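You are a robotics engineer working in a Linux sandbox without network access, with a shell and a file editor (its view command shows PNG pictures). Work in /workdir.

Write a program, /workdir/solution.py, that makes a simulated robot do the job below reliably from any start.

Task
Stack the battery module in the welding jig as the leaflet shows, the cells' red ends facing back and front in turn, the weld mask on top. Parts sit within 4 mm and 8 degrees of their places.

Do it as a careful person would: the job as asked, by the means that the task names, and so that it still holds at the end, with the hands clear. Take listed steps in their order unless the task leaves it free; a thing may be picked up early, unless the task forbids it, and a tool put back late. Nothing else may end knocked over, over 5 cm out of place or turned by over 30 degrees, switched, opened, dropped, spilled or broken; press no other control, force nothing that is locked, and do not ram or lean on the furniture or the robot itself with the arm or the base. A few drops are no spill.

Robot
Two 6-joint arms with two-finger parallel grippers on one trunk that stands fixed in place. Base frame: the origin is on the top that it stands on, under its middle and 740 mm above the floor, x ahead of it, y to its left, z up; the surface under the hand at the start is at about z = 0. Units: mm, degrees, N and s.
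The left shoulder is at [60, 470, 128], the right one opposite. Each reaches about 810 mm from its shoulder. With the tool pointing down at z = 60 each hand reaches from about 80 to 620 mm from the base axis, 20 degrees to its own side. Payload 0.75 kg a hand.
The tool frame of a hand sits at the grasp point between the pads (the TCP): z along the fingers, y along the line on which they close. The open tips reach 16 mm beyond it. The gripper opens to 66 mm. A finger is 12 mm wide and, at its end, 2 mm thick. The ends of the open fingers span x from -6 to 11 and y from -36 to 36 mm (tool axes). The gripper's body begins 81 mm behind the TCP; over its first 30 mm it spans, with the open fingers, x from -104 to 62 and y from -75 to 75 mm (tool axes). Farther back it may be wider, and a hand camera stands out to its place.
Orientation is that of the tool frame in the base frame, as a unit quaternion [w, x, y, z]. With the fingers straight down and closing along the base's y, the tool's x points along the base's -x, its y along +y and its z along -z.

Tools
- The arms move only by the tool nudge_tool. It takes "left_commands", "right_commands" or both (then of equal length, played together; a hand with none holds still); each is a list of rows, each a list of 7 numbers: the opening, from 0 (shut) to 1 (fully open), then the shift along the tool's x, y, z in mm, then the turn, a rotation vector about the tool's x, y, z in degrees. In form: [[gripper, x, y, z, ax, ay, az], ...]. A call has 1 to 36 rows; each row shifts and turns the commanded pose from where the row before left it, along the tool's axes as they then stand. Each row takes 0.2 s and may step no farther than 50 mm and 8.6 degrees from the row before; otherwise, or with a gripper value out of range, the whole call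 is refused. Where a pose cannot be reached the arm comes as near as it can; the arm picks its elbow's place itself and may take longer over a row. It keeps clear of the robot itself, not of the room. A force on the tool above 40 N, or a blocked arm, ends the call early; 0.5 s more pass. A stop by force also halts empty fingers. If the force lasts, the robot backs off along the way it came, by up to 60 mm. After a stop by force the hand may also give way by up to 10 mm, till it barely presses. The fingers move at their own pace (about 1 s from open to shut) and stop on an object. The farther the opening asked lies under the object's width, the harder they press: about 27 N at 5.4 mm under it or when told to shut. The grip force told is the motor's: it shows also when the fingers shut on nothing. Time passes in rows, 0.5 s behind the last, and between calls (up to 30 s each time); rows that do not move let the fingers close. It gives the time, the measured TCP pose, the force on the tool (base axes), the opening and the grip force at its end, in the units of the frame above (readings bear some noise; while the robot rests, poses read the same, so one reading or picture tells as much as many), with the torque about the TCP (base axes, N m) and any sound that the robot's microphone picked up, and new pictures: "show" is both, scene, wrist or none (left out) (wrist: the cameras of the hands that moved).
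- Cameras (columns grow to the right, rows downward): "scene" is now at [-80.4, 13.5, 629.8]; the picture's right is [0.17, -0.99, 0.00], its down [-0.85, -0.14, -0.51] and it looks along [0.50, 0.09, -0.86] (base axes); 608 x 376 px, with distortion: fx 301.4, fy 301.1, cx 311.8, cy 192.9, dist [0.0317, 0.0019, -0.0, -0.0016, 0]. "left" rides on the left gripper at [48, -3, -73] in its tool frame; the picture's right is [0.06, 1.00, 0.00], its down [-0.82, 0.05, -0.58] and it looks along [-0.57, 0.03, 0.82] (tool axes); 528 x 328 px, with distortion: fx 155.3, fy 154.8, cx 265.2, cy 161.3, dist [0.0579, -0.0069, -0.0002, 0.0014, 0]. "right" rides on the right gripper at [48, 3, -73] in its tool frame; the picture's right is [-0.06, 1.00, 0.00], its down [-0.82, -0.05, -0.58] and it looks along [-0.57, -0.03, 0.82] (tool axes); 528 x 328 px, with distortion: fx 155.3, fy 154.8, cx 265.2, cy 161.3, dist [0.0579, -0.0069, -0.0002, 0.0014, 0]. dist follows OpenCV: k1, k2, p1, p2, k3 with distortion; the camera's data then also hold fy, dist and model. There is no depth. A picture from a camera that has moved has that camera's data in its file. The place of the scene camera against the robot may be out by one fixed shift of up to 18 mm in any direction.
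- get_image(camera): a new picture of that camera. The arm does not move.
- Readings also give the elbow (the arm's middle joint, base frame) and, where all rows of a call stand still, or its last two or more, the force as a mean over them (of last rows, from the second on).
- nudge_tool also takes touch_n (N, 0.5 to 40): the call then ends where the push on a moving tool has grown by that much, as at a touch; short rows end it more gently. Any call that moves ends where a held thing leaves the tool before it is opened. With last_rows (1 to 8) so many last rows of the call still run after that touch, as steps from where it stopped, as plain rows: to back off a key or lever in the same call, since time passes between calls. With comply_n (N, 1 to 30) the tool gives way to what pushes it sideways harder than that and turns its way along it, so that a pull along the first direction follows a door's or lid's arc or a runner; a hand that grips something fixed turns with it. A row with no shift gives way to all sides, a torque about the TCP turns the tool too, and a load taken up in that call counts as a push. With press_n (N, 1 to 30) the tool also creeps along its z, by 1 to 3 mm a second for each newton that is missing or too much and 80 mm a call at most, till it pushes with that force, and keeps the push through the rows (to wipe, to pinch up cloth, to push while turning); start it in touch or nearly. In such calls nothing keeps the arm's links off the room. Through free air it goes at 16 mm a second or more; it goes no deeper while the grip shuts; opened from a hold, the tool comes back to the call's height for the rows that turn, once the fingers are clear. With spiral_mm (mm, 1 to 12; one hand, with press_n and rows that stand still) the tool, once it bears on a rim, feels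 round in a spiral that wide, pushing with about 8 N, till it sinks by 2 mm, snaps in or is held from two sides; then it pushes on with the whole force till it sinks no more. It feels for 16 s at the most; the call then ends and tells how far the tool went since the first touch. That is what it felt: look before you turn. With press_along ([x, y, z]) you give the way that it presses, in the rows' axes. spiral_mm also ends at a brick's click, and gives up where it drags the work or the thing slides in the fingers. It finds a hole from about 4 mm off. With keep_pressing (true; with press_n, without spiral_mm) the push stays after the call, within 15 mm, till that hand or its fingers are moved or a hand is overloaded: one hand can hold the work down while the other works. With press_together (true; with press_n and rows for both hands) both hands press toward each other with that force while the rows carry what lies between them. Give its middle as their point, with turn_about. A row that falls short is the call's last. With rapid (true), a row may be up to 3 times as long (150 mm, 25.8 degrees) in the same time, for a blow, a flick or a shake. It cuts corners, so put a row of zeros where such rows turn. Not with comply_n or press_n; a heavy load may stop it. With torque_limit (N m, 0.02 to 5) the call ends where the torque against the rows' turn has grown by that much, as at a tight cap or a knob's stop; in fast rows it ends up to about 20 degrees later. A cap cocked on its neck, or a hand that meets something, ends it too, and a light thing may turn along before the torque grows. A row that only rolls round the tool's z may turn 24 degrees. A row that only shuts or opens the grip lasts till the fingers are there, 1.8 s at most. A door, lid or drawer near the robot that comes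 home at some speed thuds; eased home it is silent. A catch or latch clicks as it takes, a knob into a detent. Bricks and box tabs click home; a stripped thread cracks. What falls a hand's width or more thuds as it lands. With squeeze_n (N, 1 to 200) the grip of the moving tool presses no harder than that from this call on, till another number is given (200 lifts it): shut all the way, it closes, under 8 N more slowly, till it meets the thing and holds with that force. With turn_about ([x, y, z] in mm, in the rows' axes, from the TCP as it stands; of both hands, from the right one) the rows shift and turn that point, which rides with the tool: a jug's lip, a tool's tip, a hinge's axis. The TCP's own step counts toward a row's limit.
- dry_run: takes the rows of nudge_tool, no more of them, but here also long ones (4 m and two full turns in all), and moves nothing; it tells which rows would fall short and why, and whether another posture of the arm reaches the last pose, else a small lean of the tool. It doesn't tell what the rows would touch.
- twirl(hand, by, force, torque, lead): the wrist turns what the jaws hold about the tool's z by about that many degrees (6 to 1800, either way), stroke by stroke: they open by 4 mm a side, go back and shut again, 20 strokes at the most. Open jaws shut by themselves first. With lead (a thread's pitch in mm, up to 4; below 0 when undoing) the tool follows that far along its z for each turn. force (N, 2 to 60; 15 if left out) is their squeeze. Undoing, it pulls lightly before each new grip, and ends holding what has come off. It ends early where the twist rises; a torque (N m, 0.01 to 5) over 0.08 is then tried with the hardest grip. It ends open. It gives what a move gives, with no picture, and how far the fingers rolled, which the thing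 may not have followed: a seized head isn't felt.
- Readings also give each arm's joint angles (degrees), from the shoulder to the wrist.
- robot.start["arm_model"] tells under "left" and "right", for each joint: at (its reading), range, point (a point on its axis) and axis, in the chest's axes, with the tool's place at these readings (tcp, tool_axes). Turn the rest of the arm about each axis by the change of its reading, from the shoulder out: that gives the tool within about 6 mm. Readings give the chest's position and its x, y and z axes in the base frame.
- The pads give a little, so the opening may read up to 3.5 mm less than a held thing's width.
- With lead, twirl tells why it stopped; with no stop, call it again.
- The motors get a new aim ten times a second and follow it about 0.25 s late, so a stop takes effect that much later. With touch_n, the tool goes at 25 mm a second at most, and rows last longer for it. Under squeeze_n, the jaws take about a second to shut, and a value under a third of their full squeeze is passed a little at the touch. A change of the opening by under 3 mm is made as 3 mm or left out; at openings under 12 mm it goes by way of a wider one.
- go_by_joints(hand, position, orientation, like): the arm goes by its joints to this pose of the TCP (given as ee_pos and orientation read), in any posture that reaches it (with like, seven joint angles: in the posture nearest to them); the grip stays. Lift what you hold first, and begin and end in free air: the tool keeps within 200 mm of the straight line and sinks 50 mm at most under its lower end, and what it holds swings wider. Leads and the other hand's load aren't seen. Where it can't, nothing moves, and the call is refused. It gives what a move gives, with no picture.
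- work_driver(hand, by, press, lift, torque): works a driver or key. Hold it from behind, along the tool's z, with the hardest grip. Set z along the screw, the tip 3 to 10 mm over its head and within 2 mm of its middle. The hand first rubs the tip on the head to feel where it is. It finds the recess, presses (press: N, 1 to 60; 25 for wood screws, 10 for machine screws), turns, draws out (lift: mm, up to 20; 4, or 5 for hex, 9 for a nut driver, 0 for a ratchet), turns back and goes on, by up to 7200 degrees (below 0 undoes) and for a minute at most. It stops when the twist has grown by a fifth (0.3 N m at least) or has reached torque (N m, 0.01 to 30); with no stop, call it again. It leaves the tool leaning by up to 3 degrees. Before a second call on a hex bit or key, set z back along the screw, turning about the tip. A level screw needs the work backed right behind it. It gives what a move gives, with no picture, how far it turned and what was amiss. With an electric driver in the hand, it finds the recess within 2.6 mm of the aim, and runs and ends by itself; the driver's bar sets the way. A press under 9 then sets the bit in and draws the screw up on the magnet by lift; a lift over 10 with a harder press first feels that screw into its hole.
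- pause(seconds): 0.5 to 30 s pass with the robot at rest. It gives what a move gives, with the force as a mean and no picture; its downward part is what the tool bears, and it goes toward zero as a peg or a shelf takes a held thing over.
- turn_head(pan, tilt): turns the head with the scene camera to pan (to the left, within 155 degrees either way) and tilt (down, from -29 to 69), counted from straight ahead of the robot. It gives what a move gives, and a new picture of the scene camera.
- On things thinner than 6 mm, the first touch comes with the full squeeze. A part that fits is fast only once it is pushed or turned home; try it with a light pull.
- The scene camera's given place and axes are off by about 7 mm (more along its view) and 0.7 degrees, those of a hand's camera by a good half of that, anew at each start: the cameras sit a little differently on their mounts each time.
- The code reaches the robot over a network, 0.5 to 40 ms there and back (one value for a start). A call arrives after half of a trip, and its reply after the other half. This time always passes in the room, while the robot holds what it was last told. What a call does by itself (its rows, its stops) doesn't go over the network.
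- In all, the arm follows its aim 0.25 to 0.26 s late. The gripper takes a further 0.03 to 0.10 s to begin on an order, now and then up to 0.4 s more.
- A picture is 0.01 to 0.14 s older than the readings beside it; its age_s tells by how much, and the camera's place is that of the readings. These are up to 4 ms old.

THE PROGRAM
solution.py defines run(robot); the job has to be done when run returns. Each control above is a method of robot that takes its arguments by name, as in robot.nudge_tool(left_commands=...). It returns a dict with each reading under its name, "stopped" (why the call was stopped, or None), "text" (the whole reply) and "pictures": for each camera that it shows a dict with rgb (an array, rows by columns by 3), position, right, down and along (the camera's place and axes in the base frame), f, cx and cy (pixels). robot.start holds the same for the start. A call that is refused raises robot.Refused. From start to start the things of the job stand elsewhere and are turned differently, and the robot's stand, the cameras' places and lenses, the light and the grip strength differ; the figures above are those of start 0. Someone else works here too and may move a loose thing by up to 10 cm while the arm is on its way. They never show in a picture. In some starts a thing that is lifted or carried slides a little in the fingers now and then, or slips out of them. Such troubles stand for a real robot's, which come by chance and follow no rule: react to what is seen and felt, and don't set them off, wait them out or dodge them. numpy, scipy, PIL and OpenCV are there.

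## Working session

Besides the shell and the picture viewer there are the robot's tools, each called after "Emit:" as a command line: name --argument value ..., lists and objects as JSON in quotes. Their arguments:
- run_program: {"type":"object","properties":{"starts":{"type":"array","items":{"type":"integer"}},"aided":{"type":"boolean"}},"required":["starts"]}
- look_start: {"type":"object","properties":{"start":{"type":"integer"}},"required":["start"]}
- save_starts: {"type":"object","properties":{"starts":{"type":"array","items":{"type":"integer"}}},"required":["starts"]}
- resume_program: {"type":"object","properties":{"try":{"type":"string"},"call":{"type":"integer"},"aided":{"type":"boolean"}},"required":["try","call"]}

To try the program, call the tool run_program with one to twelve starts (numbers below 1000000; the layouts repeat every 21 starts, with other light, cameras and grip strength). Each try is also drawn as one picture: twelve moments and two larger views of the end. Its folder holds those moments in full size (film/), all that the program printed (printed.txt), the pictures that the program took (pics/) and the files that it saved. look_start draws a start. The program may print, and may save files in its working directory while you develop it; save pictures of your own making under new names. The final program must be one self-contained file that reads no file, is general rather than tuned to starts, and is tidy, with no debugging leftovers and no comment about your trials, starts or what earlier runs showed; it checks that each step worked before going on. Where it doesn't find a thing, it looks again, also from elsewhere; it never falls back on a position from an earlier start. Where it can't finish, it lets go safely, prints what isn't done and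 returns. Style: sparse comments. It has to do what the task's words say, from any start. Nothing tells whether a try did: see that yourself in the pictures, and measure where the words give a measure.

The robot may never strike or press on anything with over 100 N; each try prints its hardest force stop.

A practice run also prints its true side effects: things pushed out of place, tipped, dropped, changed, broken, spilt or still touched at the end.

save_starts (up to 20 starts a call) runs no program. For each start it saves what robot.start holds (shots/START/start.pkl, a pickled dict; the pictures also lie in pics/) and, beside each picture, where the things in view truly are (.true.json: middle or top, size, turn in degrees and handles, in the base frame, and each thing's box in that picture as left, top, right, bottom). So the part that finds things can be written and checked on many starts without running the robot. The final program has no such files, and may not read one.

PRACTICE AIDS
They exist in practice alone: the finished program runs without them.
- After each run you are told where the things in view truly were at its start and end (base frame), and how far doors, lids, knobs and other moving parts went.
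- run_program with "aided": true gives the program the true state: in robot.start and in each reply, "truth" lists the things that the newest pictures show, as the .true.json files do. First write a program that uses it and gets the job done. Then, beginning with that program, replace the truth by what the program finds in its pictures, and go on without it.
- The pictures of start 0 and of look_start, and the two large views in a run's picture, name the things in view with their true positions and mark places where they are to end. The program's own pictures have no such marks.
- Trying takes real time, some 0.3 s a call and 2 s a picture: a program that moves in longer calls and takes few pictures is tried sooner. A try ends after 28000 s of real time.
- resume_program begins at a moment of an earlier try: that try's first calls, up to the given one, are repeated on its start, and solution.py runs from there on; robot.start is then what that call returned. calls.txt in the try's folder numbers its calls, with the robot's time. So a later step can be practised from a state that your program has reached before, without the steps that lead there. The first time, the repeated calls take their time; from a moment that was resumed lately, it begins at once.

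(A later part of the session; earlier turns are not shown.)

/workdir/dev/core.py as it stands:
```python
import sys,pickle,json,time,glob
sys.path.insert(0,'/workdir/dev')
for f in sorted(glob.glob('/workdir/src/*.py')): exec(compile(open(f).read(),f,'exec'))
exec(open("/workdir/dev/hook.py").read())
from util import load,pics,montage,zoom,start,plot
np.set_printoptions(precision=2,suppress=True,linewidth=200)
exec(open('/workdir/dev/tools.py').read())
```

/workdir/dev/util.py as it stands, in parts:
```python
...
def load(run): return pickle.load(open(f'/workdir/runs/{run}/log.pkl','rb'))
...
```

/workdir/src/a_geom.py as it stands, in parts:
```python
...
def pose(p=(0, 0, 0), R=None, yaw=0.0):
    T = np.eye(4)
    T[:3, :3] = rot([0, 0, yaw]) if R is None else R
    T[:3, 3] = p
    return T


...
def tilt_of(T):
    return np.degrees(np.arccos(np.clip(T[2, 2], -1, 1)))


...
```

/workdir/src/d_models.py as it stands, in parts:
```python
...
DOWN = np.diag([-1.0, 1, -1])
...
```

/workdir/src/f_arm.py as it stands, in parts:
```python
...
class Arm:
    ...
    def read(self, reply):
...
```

```bash
cd /workdir; for r in runs/043_start{47,50}; do echo == $r; grep -E "DROP|TROUBLE|trouble|no drop|RESULT|tumble|carry|STOPPED|put|width|shove|shed" $r/notes.txt | sed 's/  */ /g' | cut -c1-130|head -40; done;  r=runs/043_start48; echo == $r; grep -E "DROP|TROUBLE|trouble|no drop|RESULT|tumble|carry|STOPPED|put|width|shove|shed" $r/notes.txt | sed 's/  */ /g' | cut -c1-110 | head -70
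```

```text
== runs/043_start47
122 carry mask left [192.4 320.3 0. -0. 0. 172. ] lean 0.00 15.40 0.00 False
134 width 13.70
150 flip trouble the left arm stopped: left hand out of reach, approached as far as the arm can
152 put mask False [196.4 320.9 0.1 0. 0. 172.4]
161 STOPPED stopped in row 6 (left hand): the force on the tool passed its limit at 40 N (the readings are from after the stop); t
164 put mask False [196.4 320.9 0.1 0. 0. 172.4]
175 STOPPED stopped in row 7 (left hand): the force on the tool passed its limit at 40 N (the readings are from after the stop); t
 job.go(arm, tool); note('DROP', t.kind, untwist(P))
 raise Trouble(f'the {thing.kind} cannot be put down')
<run_path>.Trouble: the mask cannot be put down
 note('flip trouble', e); job.recover(e)
 self.shed(arm)
 File "solution.py", line 2204, in shed
 raise Trouble(f'the {thing.kind} cannot be put down')
<run_path>.Trouble: the mask cannot be put down
== runs/043_start50
87 carry mask left [216.4 407.4 0.1 0. -0. 3.7] lean 0.00 15.40 0.00 False
102 flip trouble the left arm stopped: left hand out of reach, approached as far as the arm can
116 carry mask left [218.3 408. -0.2 0.1 0.1 3.4] lean 0.00 15.40 0.00 False
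131 width 13.80
146 DROP mask [ 140.3 178.7 124. -125.7 3.4 125.7]
163 tumble 5 [ 31.5 24. 105.4] False [159. 176.2 22.9] [-0.7 -0. -0.7]
163 shove mask left 66.00 [147.5 87.6 38. 99.4 129.5 -17.5] [-8.8 32.8 0. ]
174 TROUBLE no hand can bring the mask to its place
188 tumble 5 [ 30.1 23.4 104.7] False [151.8 181.3 22.5] [ 0.7 0. -0.7]
214 carry mask left [138.9 184.1 35.4 160.6 -15.3 67.7] lean 90.00 25 0 True
225 width 20.70
228 put mask False [ 53.8 206.2 14.5 15.3 36.9 -43.2]
248 STOPPED stopped in row 7 (left hand): the force on the tool passed its limit at 42 N (the readings are from after the stop); t
251 put mask False [ 53.8 206.2 14.5 15.3 36.9 -43.2]
260 STOPPED stopped in row 6 (left hand): the force on the tool passed its limit at 41 N (the readings are from after the stop); t
288 put mask False [ 53.8 246.2 14.5 15.3 36.9 -43.2]
294 STOPPED stopped in row 6 (left hand): the force on the tool passed its limit at 42 N (the readings are from after the stop); t
323 put mask False [ 93.8 246.2 14.5 15.3 36.9 -43.2]
330 STOPPED stopped in row 6 (left hand): the force on the tool passed its limit at 42 N (the readings are from after the stop); t
368 put mask False [ 60. 271.2 14.5 -30.5 30.5 86.2]
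417 tumble 5 [68.7 37.9 58.9] False [ 57.6 275.2 51.6] [ 0. 0.4 -0.9]
426 carry mask left [ 57.5 268.2 68.6 -3.4 -176.3 -35.1] lean 90.00 25 0 True
435 width 18.90
440 put mask False [ 53.8 206.2 14.5 15.3 36.9 -43.2]
483 tumble 5 [94.4 53.5 64.1] False [ 50.3 211.4 17.8] [-0. 0. 1.]
507 RESULT ('mask', 134, 'ok')
533 carry carrier right [ 214.2 -335. 0.1 -0.1 0.1 178.3] lean 0.00 12.20 0.00 False
544 width 10.20
559 DROP carrier [ 148.9 -222.6 124. -17.6 -88.7 -17.6]
576 tumble 5 [147.4 138.2 131. ] False [ 162. -231.3 1.7] [ 0. -0. 1.]
588 carry carrier right [ 164.1 -231.7 0. -0. -0. -10.6] lean 0.00 12.20 0.00 False
596 width 10.20
599 DROP carrier [ 233.8 -262.5 124. -18.1 -88.7 -18.1]
614 tumble 5 [144.7 106.4 146.5] False [ 243.5 -243.2 2. ] [0. 0. 1.]
623 carry carrier right [ 245.4 -244.2 0. -0. 0. -27.7] lean 10.00 12.20 0.00 False
633 width 10.20
637 DROP carrier [ 236. -245.9 124. -115. 22.8 115. ]
653 tumble 5 [168. 138. 129.] False [ 292.2 -282.6 2.3] [-0. 0. 1.]
676 RESULT ('carrier', 0, 'ok')
== runs/043_start48
96 carry mask left [213.1 306.4 -0. -0. 0. 173.8] lean 0.00 15.40 0.00 False
107 width 13.90
117 DROP mask [181.4 245.3 124. 26.5 -87.1 26.5]
119 flip trouble a pose is out of reach
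137 tumble 5 [20.4 73.6 21.6] False [223.7 273.4 21.8] [ 0.7 0. -0.7]
167 carry mask left [ 210.6 272.1 34.6 -163.8 -8.5 -69.5] lean 90.00 25 0 True
175 width 20.10
176 STOPPED stopped in row 4 (left hand): the held thing left the tool; the commanded pose is now the measured
176 TROUBLE the left arm stopped: stopped in row 4 (left hand): the held thing left the tool; the commanded po
190 tumble 5 [20. 76. 21.1] False [217.9 274.7 21.9] [ 0.7 0. -0.7]
196 carry mask left [ 204.6 273.9 34.7 -164.4 -5.7 -70.3] lean 90.00 25 0 True
213 width 11.20
214 STOPPED stopped in row 4 (left hand): the held thing left the tool; the commanded pose is now the measured
214 TROUBLE the left arm stopped: stopped in row 4 (left hand): the held thing left the tool; the commanded po
232 tumble 5 [18.4 18.7 73.2] False [215.7 274.1 21.4] [-0.7 -0. -0.7]
237 carry mask left [202.4 273.4 34.2 -4. 133.7 1.1] lean 90.00 25 0 True
245 width 22.40
248 put mask False [ 66.2 126.2 14.5 45.5 18.9 -128.6]
321 put mask False [ 66.2 126.2 14.5 45.5 18.9 -128.6]
374 tumble 5 [19.2 42.4 28.1] False [73.1 78.8 22.1] [ 0.7 0. -0.7]
419 carry mask right [ 86.2 78.1 34.9 -2.7 -134.3 -2. ] lean 90.00 25 0 True
453 width 20.10
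455 put mask False [ 60. 271.2 14.5 -30.5 30.5 86.2]
515 put mask False [ 60. 271.2 14.5 -30.5 30.5 86.2]
563 STOPPED stopped in row 6 (right hand): the arm was blocked; the commanded pose is now the measured one
563 TROUBLE the right arm stopped: stopped in row 6 (right hand): the arm was blocked; the commanded pose is n
564 put mask False [ 60. 271.2 14.5 -30.5 30.5 86.2]
618 put mask False [100. 271.2 14.5 -30.5 30.5 86.2]
659 put mask False [ 60. 271.2 14.5 -30.5 30.5 86.2]
681 TROUBLE the mask cannot be put down
683 put mask False [ 60. 271.2 14.5 -30.5 30.5 86.2]
709 put mask False [100. 271.2 14.5 -30.5 30.5 86.2]
750 put mask False [ 60. 271.2 14.5 -30.5 30.5 86.2]
772 TROUBLE the mask cannot be put down
774 put mask False [ 60. 271.2 14.5 -30.5 30.5 86.2]
780 put mask False [100. 271.2 14.5 -30.5 30.5 86.2]
838 put mask False [ 60. 271.2 14.5 -30.5 30.5 86.2]
877 TROUBLE the mask cannot be put down
879 put mask False [ 60. 271.2 14.5 -30.5 30.5 86.2]
903 put mask False [100. 271.2 14.5 -30.5 30.5 86.2]
928 put mask False [ 60. 271.2 14.5 -30.5 30.5 86.2]
950 TROUBLE the mask cannot be put down
951 put mask False [ 60. 271.2 14.5 -30.5 30.5 86.2]
976 put mask False [100. 271.2 14.5 -30.5 30.5 86.2]
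1017 put mask False [ 60. 271.2 14.5 -30.5 30.5 86.2]
1039 TROUBLE the mask cannot be put down
1041 put mask False [ 60. 271.2 14.5 -30.5 30.5 86.2]
1044 STOPPED stopped in row 1 (right hand): the arm was blocked; the commanded pose is now the measured one
1045 put mask False [100. 271.2 14.5 -30.5 30.5 86.2]
1101 put mask False [ 60. 271.2 14.5 -30.5 30.5 86.2]
1123 TROUBLE the mask cannot be put down
1123 FAILED mask the mask cannot be put down
1123 RESULT ('mask', 134, 'FAIL')
1124 put mask False [ 60. 271.2 14.5 -30.5 30.5 86.2]
1130 put mask False [100. 271.2 14.5 -30.5 30.5 86.2]
1171 put mask False [ 60. 271.2 14.5 -30.5 30.5 86.2]
1224 STOPPED stopped in row 6 (right hand): the arm was blocked; the commanded pose is now the measured one
1233 carry carrier right [ 57.5 -276.6 -0. -0. -0. 177.7] lean 0.00 12.20 0.00 False
1381 width 10.30
1390 flip trouble the right arm stopped: right hand out of reach, approached as far as the arm can
1391 put carrier False [ 66.7 -207.1 0.3 0. 0. 177.5]
1413 carry carrier right [ 67.1 -206.3 0.3 -0. -0. 177.2] lean 0.00 12.20 0.00 False
1420 width 10.30
1436 DROP carrier [ 127.7 -149.8 124. 13.5 -89.3 13.5]
1466 tumble 5 [62.4 94.1 97.1] False [156.1 -92. 9.3] [-0.3 -0. 1. ]
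1497 carry carrier right [155.6 -92. 7.9 -0.6 16.7 0.5] lean 90.00 17 0 True
1508 width 7.80
1511 put carrier False [ 100. -237.4 18.9 30.5 30.5 -86.2]
1578 tumble 5 [129.2 76.6 49.2] False [ 100.9 -235. 1.7] [ 0. 0. -1.]
1594 shove carrier right 12 [ -26.8 -235.8 18.6 0. 180. 0. ] [38. 0. 0.]
```

```bash
cd /workdir; for r in runs/043_start{45,46,49}; do echo == $r; grep -E "DROP|TROUBLE|trouble|no drop|RESULT|tumble|carry|STOPPED|put|width|shove|shed" $r/notes.txt | sed 's/  */ /g' | cut -c1-110| sed '/RESULT/q'; done; cd dev; python - <<'EOF'
from core import *
import re
for r in ['043_start45','043_start46','043_start49','043_start48','043_start50','042_start46']:
    L=load(r);N=open(f'/workdir/runs/{r}/notes.txt').read().splitlines();e=False
    for l in N:
        if ' carry ' in l: e='lean 90' in l;h=l.split()[3];c0=int(l.split()[0])
        if ' width ' in l and e:
            c=int(l.split()[0]);A=[a for a in L['arms'] if a['call']==c][-1]
            print(r,c,h,'elev %.0f'%(90-tilt_of(A['tool']@pose(R=DOWN))),[L['calls'][k-1][2][h+'_gripper_width'] for k in range(c,c+12)])
EOF
```

```text
== runs/043_start45
132 carry mask left [221.1 378.3 0. -0. 0. 168.6] lean 0.00 15.40 0.00 False
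141 width 13.70
156 DROP mask [ 121.5 225.3 124. 124.6 5.6 -124.6]
172 tumble 5 [75.1 58.1 63.5] False [173.4 229.9 25.9] [-0. -0. -1.]
213 carry mask left [173.3 230. 44.3 19.2 178.8 -0.5] lean 90.00 25 0 True
226 width 19.80
229 put mask False [ 66.2 166.2 14.5 45.5 18.9 -128.6]
287 tumble 5 [98.2 85.5 62. ] False [ 72.8 169.3 17.7] [-0. 0. 1.]
300 RESULT ('mask', 179, 'ok')
== runs/043_start46
111 carry mask left [120.6 252.9 0.1 0. -0.1 24.9] lean 0.00 15.40 0.00 False
125 width 13.70
136 DROP mask [ 125.6 170.9 124. 126.5 1.7 -126.5]
157 tumble 5 [ 21.5 102.6 24.2] False [138.4 183.5 22.4] [-0.7 -0. -0.7]
185 carry mask left [125.7 186.8 35.4 15.9 133.9 -7.4] lean 90.00 25 0 True
200 width 19.30
203 put mask False [ 66.2 126.2 14.5 45.5 18.9 -128.6]
261 tumble 5 [110.1 96.3 64.3] False [ 66.8 124.8 17.6] [-0. -0. 1.]
307 RESULT ('mask', 134, 'ok')
== runs/043_start49
100 carry mask left [208.5 410.6 0.1 -0. -0. 170.1] lean 20.00 15.40 0.00 False
112 width 13.60
123 DROP mask [ 275.6 -269.8 124. -115.5 21.9 115.5]
144 tumble 5 [125. 89.5 81.3] False [ 283.3 -266.4 18.6] [-0. -0. 1.]
155 carry mask right [ 283.4 -266.4 0. -0. -0. 144.6] lean 0.00 15.40 0.00 False
167 width 13.60
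171 DROP mask [ 254.7 -260.9 124. 36.8 84.4 -36.8]
187 tumble 5 [61.1 54.6 45.1] False [ 222.7 -219.2 25.6] [ 0. -0. -1.]
204 carry mask right [ 222.5 -219.3 44. -166.3 67.6 -0.7] lean 90.00 25 0 True
226 width 19.80
229 put mask False [ 291.2 -240. 14.5 0. 39. 0. ]
240 STOPPED stopped in row 13 (right hand): the held thing left the tool; the commanded pose is now the measur
242 TROUBLE the right arm stopped: stopped in row 13 (right hand): the held thing left the tool; the commanded
256 tumble 5 [133.7 97.2 84.5] False [ 240.3 -253.9 17.9] [-0. 0. 1.]
274 TROUBLE the mask is not where it should be
288 tumble 5 [120.2 69.7 76.6] False [ 218.3 -306.7 17.2] [-0. 0. 1.]
316 RESULT ('mask', 179, 'ok')Traceback (most recent call last):
  File "<stdin>", line 9, in <module>
KeyError: 'left_gripper_width'
```

```bash
cd /workdir; ls; wc -l src/*.py; ls runs | tail -20; cat build.py
```

```text
build.py
dev
pics
runs
shots
solution.py
src
start0
   111 src/a_geom.py
   110 src/b_shape.py
   288 src/c_view.py
   287 src/d_models.py
   116 src/e_kin.py
   276 src/f_arm.py
   338 src/g_world.py
   245 src/h_rig.py
   563 src/i_job.py
  2334 total
040_start120
040_start121
041_start42
041_start43
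041_start44
041_start45
041_start46
041_start47
042_start42
042_start43
042_start45
042_start46
042_start47
042_start48
043_start45
043_start46
043_start47
043_start48
043_start49
043_start50
import sys,glob
src=''.join(open(f).read() for f in sorted(glob.glob('/workdir/src/*.py')))
if 'final' in sys.argv:
    src=''.join(l for l in src.splitlines(True) if not l.rstrip().endswith('#dev'))
else:
    src+='\n\n'+open('/workdir/dev/hook.py').read()+'\nreal_run=run\n'
    for f in sys.argv[1:]: src+=open(f).read()
    src+='\ndef run(robot): dev_run(robot, real_run)\n'
open('/workdir/solution.py','w').write(src)
compile(src,'solution.py','exec');print(len(src.splitlines()),'lines')
```

```bash
cd /workdir; cat src/i_job.py
```

```text
# ---------------------------------------------------------------- the job

class Place:
    """Where a part is to be put: its pose in the base, and the rims it passes on the way down.

    A rim is its height over the seat and the edges of the part's underside that may be tipped in first."""

    def __init__(self, base, T, rims=()):
        self.base, self.T, self.rims = base, T, rims
        self.height = rims[0][0] if rims else 0


class Setting:
    """Putting down the part that an arm holds."""

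    def __init__(self, job, arm, place, turn):
        self.job, self.world, self.arm, self.thing, self.place = job, job.world, arm, arm.held, place
        self.turn = pose(R=place.T[:3, :3]) @ pose(yaw=turn)

    def seat(self):
        return self.job.seat(self.place) @ pose(R=self.place.T[:3, :3].T)

    def tool(self, height=0, motion=np.eye(4)):
        return self.seat() @ raised(motion, height) @ self.turn @ inv(self.world.belief[self.thing])

    def point(self, edge=(0, 0, 0)):
        return apply(self.world.belief[self.thing] @ inv(self.turn), edge)

    def height(self):
        return (inv(self.seat()) @ self.world.where(self.thing))[2, 3]

    def highest(self):
        """How far the highest corner of the underside is over its seat."""
        foot = self.thing.shape.foot
        return (apply(inv(self.seat()) @ self.world.where(self.thing), foot) - apply(self.turn, foot))[:, 2].max()

    def look(self):
        views = [self.arm.look()]
        if self.place.base:
            self.world.see(views[0], self.place.base, .35)
        # The hand's own camera sees a plate edge-on.
        if self.thing.kind == 'plate' and self.place.base is self.job.jig and self.height() > 40:
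            views[:0] = self.job.side_views(self.arm, apply(self.seat(), [0, 0, 135]))
        self.job.check_held(self.arm, views, exact=bool(self.place.base))

    def come_over(self):
        """Brings the part level over its place; again, if it has swung in the fingers on the way."""
        for _ in range(3):
            heights = self.place.height + np.arange(42 if self.thing.kind == 'plate' else 22 + self.thing.shape.foot.max() // 8, 8, -4)
            height = next((h for h in heights if self.arm.joints_for(self.tool(h + 4)) is not None), heights[-1])
            self.job.go(self.arm, self.tool(height))
            self.look()
            if tilt_of(self.world.where(self.thing) @ inv(self.seat() @ self.turn)) < 7:
                return

    def hover(self, height):
        self.arm.move(self.tool(height), 8)
        self.arm.touching = False
        self.look()

    def peck(self, rim, shift):
        """Hovers just over the rim and dips."""
        for _ in range(2):
            ready = self.arm.settle(self.tool(rim + 2.5, pose(shift)), self.point(), across=.55, turn=.7, tries=6)
            if ready:
                break
        note('  peck', ready, self.arm.miss(self.tool(rim + 2.5), self.point()))  #dev
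        self.arm.plunge(self.height() - rim + 6, self.point())

    def tip_in(self, rim, edge):
        """Dips one edge in, slides it against its wall, and rights the part on the way down."""
        edge = np.array(edge, float)
        way = edge / norm(edge)

        def tool(tilt, offset, depth):
            R = rot(np.cross([0, 0, 1], way) * tilt * np.degrees(2 / norm(edge)))
            return self.tool(rim - depth, pose(edge + offset * way, R) @ pose(-edge))

        path = [tool(*step) for step in ((1, -3, -3), (1, -3, 2), (1, 2.5, 2.2), (.6, 2.5, 5), (0, 2, 10), (0, 0, 14))]
        if any(self.arm.joints_for(T, self.arm.q) is None for T in path):
            return self.peck(rim, (0, 0, 0))
        self.arm.move(path[0], 6)
        self.arm.settle(path[0], self.point(edge), across=1.5, height=2, turn=1.5, tries=3)
        self.arm.settle(path[1], self.point(edge), across=1.5, height=.8, turn=1.5, tries=3)
        note('  tipped', self.arm.miss(path[1], self.point(edge)))  #dev
        self.arm.travel(self.arm.line(path[1], path[2]), 3)
        self.arm.touching = True
        note('  slid', self.arm.miss(path[1], self.point(edge)))  #dev
        self.arm.travel([q for a, b in zip(path[2:], path[3:]) for q in self.arm.line(a, b)], 4)

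    def enter(self, rim, edges):
        shifts = [(0, 0, 0)] * 3 + [(0, .7, 0), (0, -.7, 0), (.7, 0, 0), (-.7, 0, 0), (0, 1.3, 0), (0, -1.3, 0), (0, 0, 0)]
        for attempt, shift in enumerate(shifts):
            self.hover(rim + 6)
            if edges and attempt % 3 < 2:
                self.tip_in(rim, edges[attempt % len(edges)])
            else:
                self.peck(rim, shift)
            if self.height() < rim - 2:
                self.look()
            note('entry', rim, attempt, self.height() - rim, self.highest() - rim, self.arm.miss(self.tool(self.height()), self.point()))  #dev
            if self.highest() < rim - 1.5:
                return
        raise Trouble(f'the {self.thing.kind} does not go in')

    def sink(self):
        """Goes down to the seat by stages, and gives up where the part catches."""
        for _ in range(6):
            if self.height() > 12:
                goal = max(self.height() - 18, 4)
                self.arm.move(self.tool(goal), 6)
                miss = self.arm.miss(self.tool(goal), self.point())
                note('  sink', goal, miss)  #dev
                if miss[2] < -11 or norm(miss[:2]) > 7:
                    return False
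        for attempt, shift in enumerate(((0, 0, 0), (0, 0, 0), (0, 2, 0), (0, -2, 0), (2, 0, 0), (-2, 0, 0))):
            if attempt:
                self.arm.move(self.tool(self.height() + 2), 4)
            self.arm.move(self.tool(-3 - min(attempt, 2), pose(shift)), 4)
            self.arm.touching = True
            self.look()
            note('seat', self.height(), self.highest(), self.arm.miss(self.tool(), self.point()))  #dev
            if self.highest() < (min(2.4 + .4 * attempt, 3.6) if self.place.base else 4.5 + attempt):
                return True
        return False

    def lower(self):
        for _ in range(3):
            for rim, edges in self.place.rims:
                self.enter(rim, edges)
            if self.sink():
                return self.arm.relax()
        raise Trouble(f'the {self.thing.kind} does not go down')


class Job(Rig):

    # ---- planning

    def seat(self, place):
        return self.belief[place.base] @ place.T if place.base else place.T

    def access(self, arm, tool, rise, width, room, up=None):
        """The cost of coming straight down to a pose of the tool."""
        up = way_out(tool) if up is None else up
        if up[2] < .6 or tool[2, 2] > .1:
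            return np.inf
        balls, q, cost, cramped = hand_balls(width), None, 0.0, False
        for T in (raised(tool, height, up) for height in (0, rise / 2, rise)):
            gap = room.clearance(T, balls)
            q = arm.joints_for(T, q) if gap >= 1.5 else None
            if q is None or q[2] < 20:
                return np.inf
            margin = np.minimum(q - arm.chain.low, arm.chain.high - q).min()
            cost = max(cost, max(0, 42 - q[2]) ** 2 / 60 + max(0, 8 - margin) / 2 + max(0, 5 - gap))
            cramped = cramped or self.cramped(arm, q)
        return cost + (self.squeeze(arm, tool, rise, width) if cramped else 0)

    @staticmethod
    def depth(thing, hold, up=UP):
        """How far the fingertips reach down a thing, with the tool at the pose `hold` in its frame."""
        return ((thing.shape.corners - apply(hold, TIPS)) @ up).max()

    def takes(self, thing, start, skew=False):
        """Ways to take a thing at the pose `start`: cost, arm and grip."""
        fallen, ways = not upright(start), []
        room = Room(self.world, [thing], [(thing.shape, start)] if fallen else [])
        for grip, arm in itertools.product((g for g in thing.shape.grips if (bool(g.skew), g.rescue) == (skew, fallen)), self.arms):
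            if skew and sum(way[0] < grip.cost + 8 for way in ways) > 4:
                break
            tool, up, own_up = grip.way_in(start)
            if up[2] > .6:
                cost = grip.cost + fallen * (tilt_of(tool @ pose(R=DOWN)) / 30) ** 2 + 4 * thing.tried.count((arm, grip))
                cost += self.access(arm, tool, self.depth(thing, grip.T, own_up) + grip.rise, grip.gap, room, up)
                ways += [(cost + norm(start[:2, 3] - arm.shoulder[:2]) / 100, arm, grip)] * int(cost < np.inf)
        return sorted(ways, key=lambda way: way[0])

    def plan(self, thing, takes, place):
        """The best of these ways to carry a thing to a place: cost, thing, arm, grip, and the turn of one that has no front."""
        room, best = Room(self.world, [thing]), (np.inf,)
        for cost, arm, grip in takes:
            if cost > best[0] or grip.rescue and place.base and (thing.kind != 'plate' or grip.lean > 20):
                continue
            for turn in range(0, 360, thing.shape.period):
                tool = self.seat(place) @ pose(yaw=turn) @ grip.T
                total = cost + self.access(arm, tool, place.height + 18, grip.release, room)
                if total < best[0]:
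                    best = total, thing, arm, grip, turn
        return best

    def stops(self, thing, anywhere=False):
        """Places where one hand may leave a thing for the other, the best first."""
        world = self.world
        if thing.kind == 'plate':
            taken = [self.belief[t][1, 3] for t in world.known() if t.base is self.jig and t is not thing]
            free = sorted((y for y in SLOTS if all(abs(y - other) > 10 for other in taken)), key=lambda y: abs(y + self.belief[self.jig][1, 3]))
            yield from (Place(self.jig, pose([0, y, FLOOR]), [(WALL_TOP - FLOOR, ())]) for y in free)
            if not anywhere:
                return
        room, balls = Room(world, [thing]), shape_balls(thing.shape)
        fallen = thing.holder.grip.rescue if thing.holder else not upright(world.where(thing))
        rests, step = thing.shape.rests[:None if fallen else 1], 40 if fallen and thing.shape.overturns else 20
        spots = [(x, step * k) for x in range(60, 441, step) for k in range(-8, 9)]
        spots.sort(key=lambda p: np.hypot(p[0] - 60, abs(p[1]) + 470))
        for rest, (margin, stride) in itertools.product(rests, ((40, 1), (20, 3))):
            poses = (pose([x, y, 0], yaw=yaw) @ rest for x, y in spots[::stride] for yaw in range(0, thing.shape.period if upright(rest) else 360, 45))
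            yield from itertools.islice((Place(None, T) for T in poses if room.clearance(T, balls, floor=False) >= margin), 4 * step)

    def leads_on(self, thing, stop, place):
        """Whether a thing left at a stop can go on well: to its place, or if it lies there, towards standing up."""
        start = self.seat(stop) if stop.base else thing.shape.toppled(stop.T)
        ways = self.takes(thing, start)
        return self.plan(thing, ways, place)[0] < 13 if upright(start) else any(grip.lean < tilt_of(start) - 35 for _, _, grip in ways)

    def pushes(self, thing):
        """Ways to push a thing with a fingertip to where a hand can take it: arm, opening, the tool's first pose, and its shift."""
        T, room, crowd = self.world.where(thing), Room(self.world, [thing]), Room(self.world)
        body, hands = shape_balls(thing.shape, T), {opening: hand_balls(opening) for opening in (12, OPEN)}
        middle, top = body[:, :3].mean(0) * [1, 1, 0], body[:, 2].max()

        def tools(heading, distance):
            turn = pose(middle, yaw=heading)
            along, beside, z = apply(inv(turn), body[:, :3]).T
            slants = [(roll, -lean, 0) for lean in (0, 20, 40) for roll in (0, 22, -22)]
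            fingers = itertools.product((.4, .6, .8), slants, range(0, 360, 45), ((12, 0), (OPEN, 1), (OPEN, -1)), (4, 8))
            for share, slant, yaw, (opening, side), back in fingers:
                rear = along[(z > share * top) & (abs(beside) < 10)].min(initial=0)
                tool = turn @ pose([rear - back, 0, share * top], rot([0, 0, yaw]) @ rot(slant) @ DOWN)
                tool, shift = tool @ pose(-TIPS - [0, side * opening / 2, 0]), (distance + back) * turn[:3, 0]
                stages = [(crowd, tool), (room, pose(shift) @ tool), (room, pose(shift / 2) @ tool)]
                if all(r.clearance(at, hands[opening]) > 2 for r, at in stages):
                    yield from ((arm, opening, tool, shift) for arm in self.arms
                                if all(self.access(arm, at, top + 15, opening, r) < 14 for r, at in stages[:2]))

        for distance, heading in itertools.product((30, 60, 100, 150, 210), range(0, 360, 15)):
            path = [pose(s * rot([0, 0, heading])[:, 0]) for s in np.linspace(0, distance, 6)]
            gaps = [room.clearance(shift, body, floor=False) for shift in path]
            if min(gaps) > min(gaps[0], 5) - 1 and gaps[-1] > 12 and self.takes(thing, thing.shape.toppled(path[-1] @ T)):
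                yield from tools(heading, distance)

    # ---- handling

    def sight(self, arm, thing, doubt, wide=None, need=None):
        """A hand's picture that shows a thing where it is expected."""
        world, view = self.world, arm.look()
        if not thing.base or world.see(view, thing.base, .28) or thing.base is self.jig:
            if world.see_either(view, thing, spread(doubt), spread(wide)) if wide else world.see(view, thing, need, spread(doubt)):
                return view
        raise Missing(thing)

    def check_held(self, arm, views, exact=True):
        """Makes sure that the fingers still have their thing, and sees how it sits in them."""
        if arm.width < arm.grip.least:
            raise Trouble(f'the {arm.held.kind} slipped out')
        if not arm.grip.edgewise and not self.world.see_held(views, arm.held) and exact and arm.held.kind not in LINKS:
            raise Trouble(f'the {arm.held.kind} sits askew in the fingers')

    def pick(self, arm, thing, grip):
        note('carry', thing.kind, arm.hand, untwist(self.world.where(thing)), 'lean', grip.lean, grip.most, grip.skew, grip.rescue)  #dev
        world = self.world
        _, up, own_up = grip.way_in(world.where(thing))
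        depth = self.depth(thing, grip.T, own_up)
        loose = np.array([1, 1, 1, .5, .5, .5] if grip.rescue else [1, 1, .2, .05, .05, 1])
        need = .27 if grip.edgewise else thing.shape.need

        def tool(height=0):
            return raised(grip.way_in(world.where(thing))[0], height, up)

        thing.tried.append((arm, grip))
        arm.opening = grip.gap
        self.go(arm, tool(depth + grip.rise))
        self.sight(arm, thing, 1.5 * loose, None if thing.base or grip.rescue else [6, 6, .3, .1, .1, 7], need)
        arm.move(tool(depth + 8))
        view = self.sight(arm, thing, .3 * loose, need=need - .12)
        if not grip.rescue and world.mistaken(view, thing):
            raise Trouble(f'the {thing.kind} lies otherwise than it seemed')
        arm.settle(tool(depth + 5), across=1.2, height=2.5, turn=1.2)
        arm.move(tool(1), 8)
        # Fingertips that are a little low catch in the carrier's holes.
        for height in (0, 2) if thing.kind == 'carrier' else (0,):
            if height:
                arm.set_opening(grip.gap)
            arm.settle(tool(height), across=.9, height=.9, turn=.8)
            note('grip miss', arm.miss(tool(), TIPS))  #dev
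            thing.handled = True
            arm.set_opening(0)
            note('width', arm.width)  #dev
            if arm.width < grip.most:
                break
        if not grip.least < arm.width < grip.most:
            raise Trouble(f'the fingers did not get the {thing.kind}')
        rims = [(thing.base.shape.top - thing.base.shape.holds[2], ())] if thing.base and thing.base.shape.holds else ()
        home = thing.place or Place(thing.base, self.belief[thing] if grip.rescue else flat(self.belief[thing]), rims)
        miss = untwist(inv(PADS) @ inv(arm.tool()) @ world.where(thing) @ grip.approach @ PADS) * [1, 0, 1, 0, 1, 0]
        held = PADS @ twist(miss) @ inv(PADS) @ inv(grip.T)
        self.belief.set(thing, held, spread([1, .2, .8, .5 + grip.skew / 5, 1.5, .6 + grip.skew / 3], inv(held) @ PADS))
        thing.holder, thing.base, arm.held, arm.grip = arm, None, thing, grip
        thing.haunts = [home]
        if not home.base and foot_gap(apply(home.T, shape_balls(thing.shape)[:, :3])).min() < 5:
            self.draw_out(arm)
            home.T = flat(world.where(thing) @ inv(home.T), 0) @ home.T
        arm.rise(min(35, depth + grip.rise))
        self.check_held(arm, [arm.look()])
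        left = self.depth(thing, inv(self.belief[thing]), own_up)
        note('depth', depth, left)  #dev
        if left < .5 * depth:
            raise Trouble(f'the {thing.kind} hangs too low in the fingers')

    def draw_out(self, arm):
        """Draws a part out from under the foot of an arm, just clear of the table."""
        room, load = Room(self.world, [self.world.stand]), shape_balls(arm.held.shape, self.belief[arm.held])
        X = apply(arm.tool(), load[:, :3])
        start, ways = raised(arm.tool(), np.clip(24 - X[foot_gap(X) < max(foot_gap(X).min(), 0) + 5, 2].max(), 0, 10)), []
        for heading, distance, yaw in itertools.product(range(0, 360, 20), range(10, 101, 10), (0, -12, 12)):
            shift = distance * rot([0, 0, heading])[:, 0]
            path = [pose(start[:3, 3] + s * shift, rot([0, 0, s * yaw]) @ start[:3, :3]) for s in (.25, .5, .75, 1)]
            gaps = [foot_gap(apply(T, load[:, :3])).min() for T in (start, *path)]
            if gaps[-1] > 12 and min(gaps) > gaps[0] - 1:
                toll = sum(max(0, 12 - room.clearance(T, load, floor=False)) ** 2 for T in path)
                ways.append((distance + 2 * abs(yaw) + toll, path[-1]))
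        for _, goal in sorted(ways, key=lambda way: way[0]):
            if self.access(arm, goal, 35, arm.width, Room(self.world)) < 14:
                note('  draw', _, goal[:3, 3] - arm.tool()[:3, 3], yaw_of(goal @ inv(start)))  #dev
                arm.move(start, 4)
                return arm.travel(arm.line(start, goal), 6)

    def shove(self, thing):
        """Pushes a thing that no hand can take out into the open, and leaves it to be looked for afresh."""
        for arm, opening, tool, shift in itertools.islice(self.pushes(thing), 1):
            note('shove', thing.kind, arm.hand, opening, untwist(tool), shift)  #dev
            beside, rise = inv(self.world.where(thing)) @ tool, shape_balls(thing.shape, self.world.where(thing))[:, 2].max() + 15
            arm.opening, thing.handled = opening, True
            self.go(arm, raised(tool, rise))
            self.world.see(arm.look(), thing, doubt=spread([1.5, 1.5, 1.5, .7, .7, .7]))
            tool = pose((self.world.where(thing) @ beside)[:3, 3], tool[:3, :3])
            arm.settle(raised(tool, rise - 8), across=1.2, height=2.5, turn=1.5)
            for goal in (tool, pose(shift) @ tool, pose(shift - 5 * unit(shift)) @ tool):
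                arm.move(goal, 5)
            self.back_off(arm)
        thing.lost, thing.haunts = True, []

    def put(self, arm, place, turn=0):
        thing, setting = arm.held, Setting(self, arm, place, turn)
        note('put', thing.kind, bool(place.base), untwist(place.T))  #dev
        thing.haunts = [place, *thing.haunts[-1:]]
        setting.come_over()
        setting.lower()
        arm.set_opening(arm.grip.release)
        thing.holder, arm.held, thing.place = None, None, place
        sigmas = [.8, .8, 1.2, .7, .7, 1] if place.base else [2, 2, .5, .2, .2, 2 + arm.grip.skew / 3]
        self.world.locate(thing, place.T @ pose(yaw=turn), sigmas, place.base)
        arm.rise(self.depth(thing, arm.grip.T, self.belief[thing][2, :3]) + 20)
        # What has been righted, or seems not to sit, is looked at afresh.
        thing.lost = arm.grip.rescue and not place.base
        if not thing.lost:
            self.sight(arm, thing, [0] * 6, [2, 2, 4, 3, 3, 3])
            thing.lost = place.base is self.jig and not self.sits(thing, place)
        note('placed', thing.kind, untwist(inv(place.T @ pose(yaw=turn)) @ self.belief[thing]))  #dev

    def sits(self, thing, place):
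        miss = untwist(inv(self.seat(place)) @ self.world.where(thing))
        return norm(miss[:3]) < 3 and np.hypot(norm(miss[3:5]), wrap(miss[5], thing.shape.period)) < 5

    def bring(self, things, place):
        """Carries one of the things to the place, or, where no hand can do so well, to a stop on the way."""
        world = self.world
        takes = {t: self.takes(t, world.where(t)) for t in things}
        direct = min((self.plan(t, takes[t], place) for t in things), key=lambda plan: plan[0])
        for thing in sorted(things, key=lambda t: takes[t][0][0] if takes[t] else np.inf) if direct[0] > 14 else ():
            ways = takes[thing]
            if not ways or ways[0][0] > 13:
                ways = sorted(ways + self.takes(thing, world.where(thing), skew=True), key=lambda way: way[0])
            ways = [way for way in ways if way[0] < ways[0][0] + 10][:40]
            for stop in self.stops(thing) if ways else ():
                first = self.plan(thing, ways, stop)
                if first[0] < min(direct[0], ways[0][0] + 10) and self.leads_on(thing, stop, place):
                    _, _, arm, grip, _ = first
                    self.pick(arm, thing, grip)
                    self.set_down(arm, [stop], lambda other: self.leads_on(thing, other, place))
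                    return thing.tried.clear()
        if direct[0] == np.inf:
            for thing in (t for t in things if not t.base):
                self.shove(thing)
            raise Trouble(f'no hand can bring the {things[0].kind} to its place')
        _, thing, arm, grip, turn = direct
        self.pick(arm, thing, grip)
        self.put(arm, place, turn)

    def set_down(self, arm, places, suits=lambda place: True, anywhere=False):
        """Puts what an arm holds in one of these places, or at another stop."""
        thing, room, tries = arm.held, Room(self.world), 0
        for place, turn in itertools.product([*places, *self.stops(thing, anywhere)], range(0, 360, thing.shape.period)):
            if tries > (2 if place.base else 5):
                continue
            if self.access(arm, Setting(self, arm, place, turn).tool(), place.height + 22, arm.grip.release, room) < 14 and suits(place):
                try:
                    return self.put(arm, place, turn)
                except Trouble:
                    tries += 1
                    self.back_off(arm)
                    if not arm.held:
                        raise
        raise Trouble(f'the {thing.kind} cannot be put down')

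    def unload(self, arm, anywhere=False):
        """Puts what an arm holds back where it was, or elsewhere."""
        try:
            if arm.held:
                self.set_down(arm, [] if arm.grip.rescue else arm.held.haunts[-1:], anywhere=anywhere)
        except Trouble:
            if not arm.held or arm.held.kind == 'plate' and not anywhere:
                raise
            self.shed(arm)

    def shed(self, arm):
        """Lets go of a load that cannot be held level, after lowering it so that the table turns it back."""
        thing, room = arm.held, Room(self.world)
        swing = rotvec((self.belief[thing] @ arm.grip.T)[:3, :3])[1]
        height = 25 + thing.shape.foot.max() * abs(np.sin(swing * RAD))
        for stop in self.stops(thing, anywhere=True):
            tool = stop.T @ inv(swung(-swing) @ self.belief[thing])
            if not stop.base and self.access(arm, tool, height, arm.grip.release, room) < 14:
                note('shed', thing.kind, swing, untwist(stop.T))  #dev
                self.go(arm, raised(tool, height))
                with contextlib.suppress(Trouble):
                    arm.move(raised(tool, -2), 5)
                arm.relax()
                arm.set_opening(arm.grip.release)
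                self.lose(arm)
                return self.back_off(arm)
        raise Trouble(f'the {thing.kind} cannot be put down')

    def lose(self, arm):
        thing, T = arm.held, self.world.where(arm.held)
        thing.holder = arm.held = thing.place = None
        self.world.locate(thing, T, ROUGH)
        thing.lost = True

    def back_off(self, arm):
        """Lifts a hand straight up, till it and its load are clear."""
        arm.relax()
        if arm.held and arm.width < arm.grip.least:
            self.lose(arm)
        if not arm.held and arm.opening == 0:
            arm.set_opening(min(OPEN, arm.width + 10))
        balls = hand_balls(max(arm.width, arm.opening))
        if arm.held:
            balls = np.concatenate([balls, shape_balls(arm.held.shape, self.belief[arm.held])])
        for _ in range(8):
            if Room(self.world).clearance(arm.tool(), balls) > 12 or arm.rise(20) < 10:
                break

    def recover(self, trouble):
        for arm in self.arms:
            if not arm.parked:
                self.back_off(arm)
            self.unload(arm)
        if isinstance(trouble, Missing):
            thing, base = trouble.thing, trouble.thing.base
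            if base and base.shape.holds:
                view = self.close_view(self.world.where(base)[:3, 3], (240, 280, 320))
                if not (view and self.world.see(view, base, doubt=spread([3, 3, 0, 0, 0, 2]))):
                    thing = base
            if base and thing is not base:
                thing.haunts.insert(0, thing.place or Place(base, self.belief[thing]))
            thing.lost = True

    def refind(self, thing):
        """Looks for a lost thing in the places where it may have settled, then everywhere."""
        world, last = self.world, self.world.where(thing)[:3, 3]
        for place in (p for p in thing.haunts if (p.base or p is thing.place) and norm(self.seat(p)[:2, 3] - last[:2]) < 60):
            view = self.close_view(apply(self.seat(place), [0, 0, thing.shape.top]), (150, 180, 210, 250))
            if view:
                if place.base:
                    world.see(view, place.base, .35)
                world.locate(thing, place.T, [3, 3, 3, 2, 2, 3], place.base)
                thing.lost, thing.place = not world.see(view, thing, .46 if thing.kind == 'plate' else None), place
                if not thing.lost:
                    return
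        thing.haunts, thing.place = [], None
        self.search([thing], last if last.any() else None)

    def fill(self, kind, place):
        world, failures, pending = self.world, 0, None
        for _ in range(18):
            try:
                if pending:
                    self.recover(pending)
                    pending = None
                wanted = [t for t in world.things if t.kind == kind and not t.done]
                for thing in world.things:
                    if thing.lost and (thing.shape.holds and any(t.base is thing for t in wanted) or thing in wanted and thing.haunts):
                        self.refind(thing)
                if not any(t in world.known() for t in wanted):
                    self.refind(wanted[0])
                things = [t for t in wanted if t in world.known()]
                if not things:
                    failures += 2
                    raise Trouble(f'no {kind} was found')
                there = [t for t in things if t.place is place]
                if there and self.sits(there[0], place):
                    there[0].done = True
                    return
                self.bring(there or things, place)
            except Trouble as trouble:
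                note('TROUBLE', trouble)  #dev
                failures, pending = failures + 1, trouble
                if failures > 8:
                    raise
        raise Trouble(f'the {kind} does not sit right')

    def steps(self):
        def at(x, y, z, rims, yaw=0):
            return Place(self.jig, pose([x, y, z], yaw=yaw), rims)

        def cell(k):
            top = (108, [(0, np.sign(BAYS[k]) * 14, 0)]) if k in (0, 5) else (102, [(0, 14, 0), (0, -14, 0)])
            return at(0, BAYS[k], FLOOR, [top, (WALL_TOP - FLOOR, [(28, 0, 0), (-28, 0, 0)])], 180 * (k % 2))

        def link(x, y):
            return at(x, y, FLOOR + 113.2, [(6.8, ())])

        side = np.sign(self.belief[next(t for t in self.world.things if t.kind == 'rack')][1, 3])
        return [*(('plate', at(0, y, FLOOR, [(WALL_TOP - FLOOR, ())])) for y in SLOTS * -side),
                *(('cell', cell(k)) for k in (0, 2, 4, 1, 3, 5)),
                ('carrier', at(0, 0, FLOOR + 108.6, [(39.4, ())])),
                *(('link', link(STUD_X, y)) for y in SLOTS[::2]),
                *(('link', link(-STUD_X, y)) for y in SLOTS[1::2]),
                ('black link', link(-STUD_X, 3 * PITCH)), ('red link', link(-STUD_X, -3 * PITCH)),
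                ('mask', at(0, 0, FLOOR + 115.2, [(16.4, ())]))]

    def work(self):
        self.survey()
        self.todo = self.steps()
        self.finish()

    def finish(self):
        while self.todo:
            checkpoint(self)  #dev
            self.fill(*self.todo[0])
            self.todo.pop(0)

    def withdraw(self):
        """Leaves both hands empty and clear."""
        for arm in self.arms:
            for step in (self.back_off, lambda arm: self.unload(arm, anywhere=True), self.back_off, self.park):
                try:
                    if arm.held or not arm.parked:
                        step(arm)
                except Trouble as trouble:
                    print(f'While withdrawing, {trouble}.')


def run(robot):
    job = Job(robot)
    try:
        job.work()
    except Trouble as trouble:
        left = ', '.join(kind for kind, _ in job.todo) or 'all parts'
        print(f'Stopped because {trouble}. Not placed: {left}.')
    job.withdraw()
```

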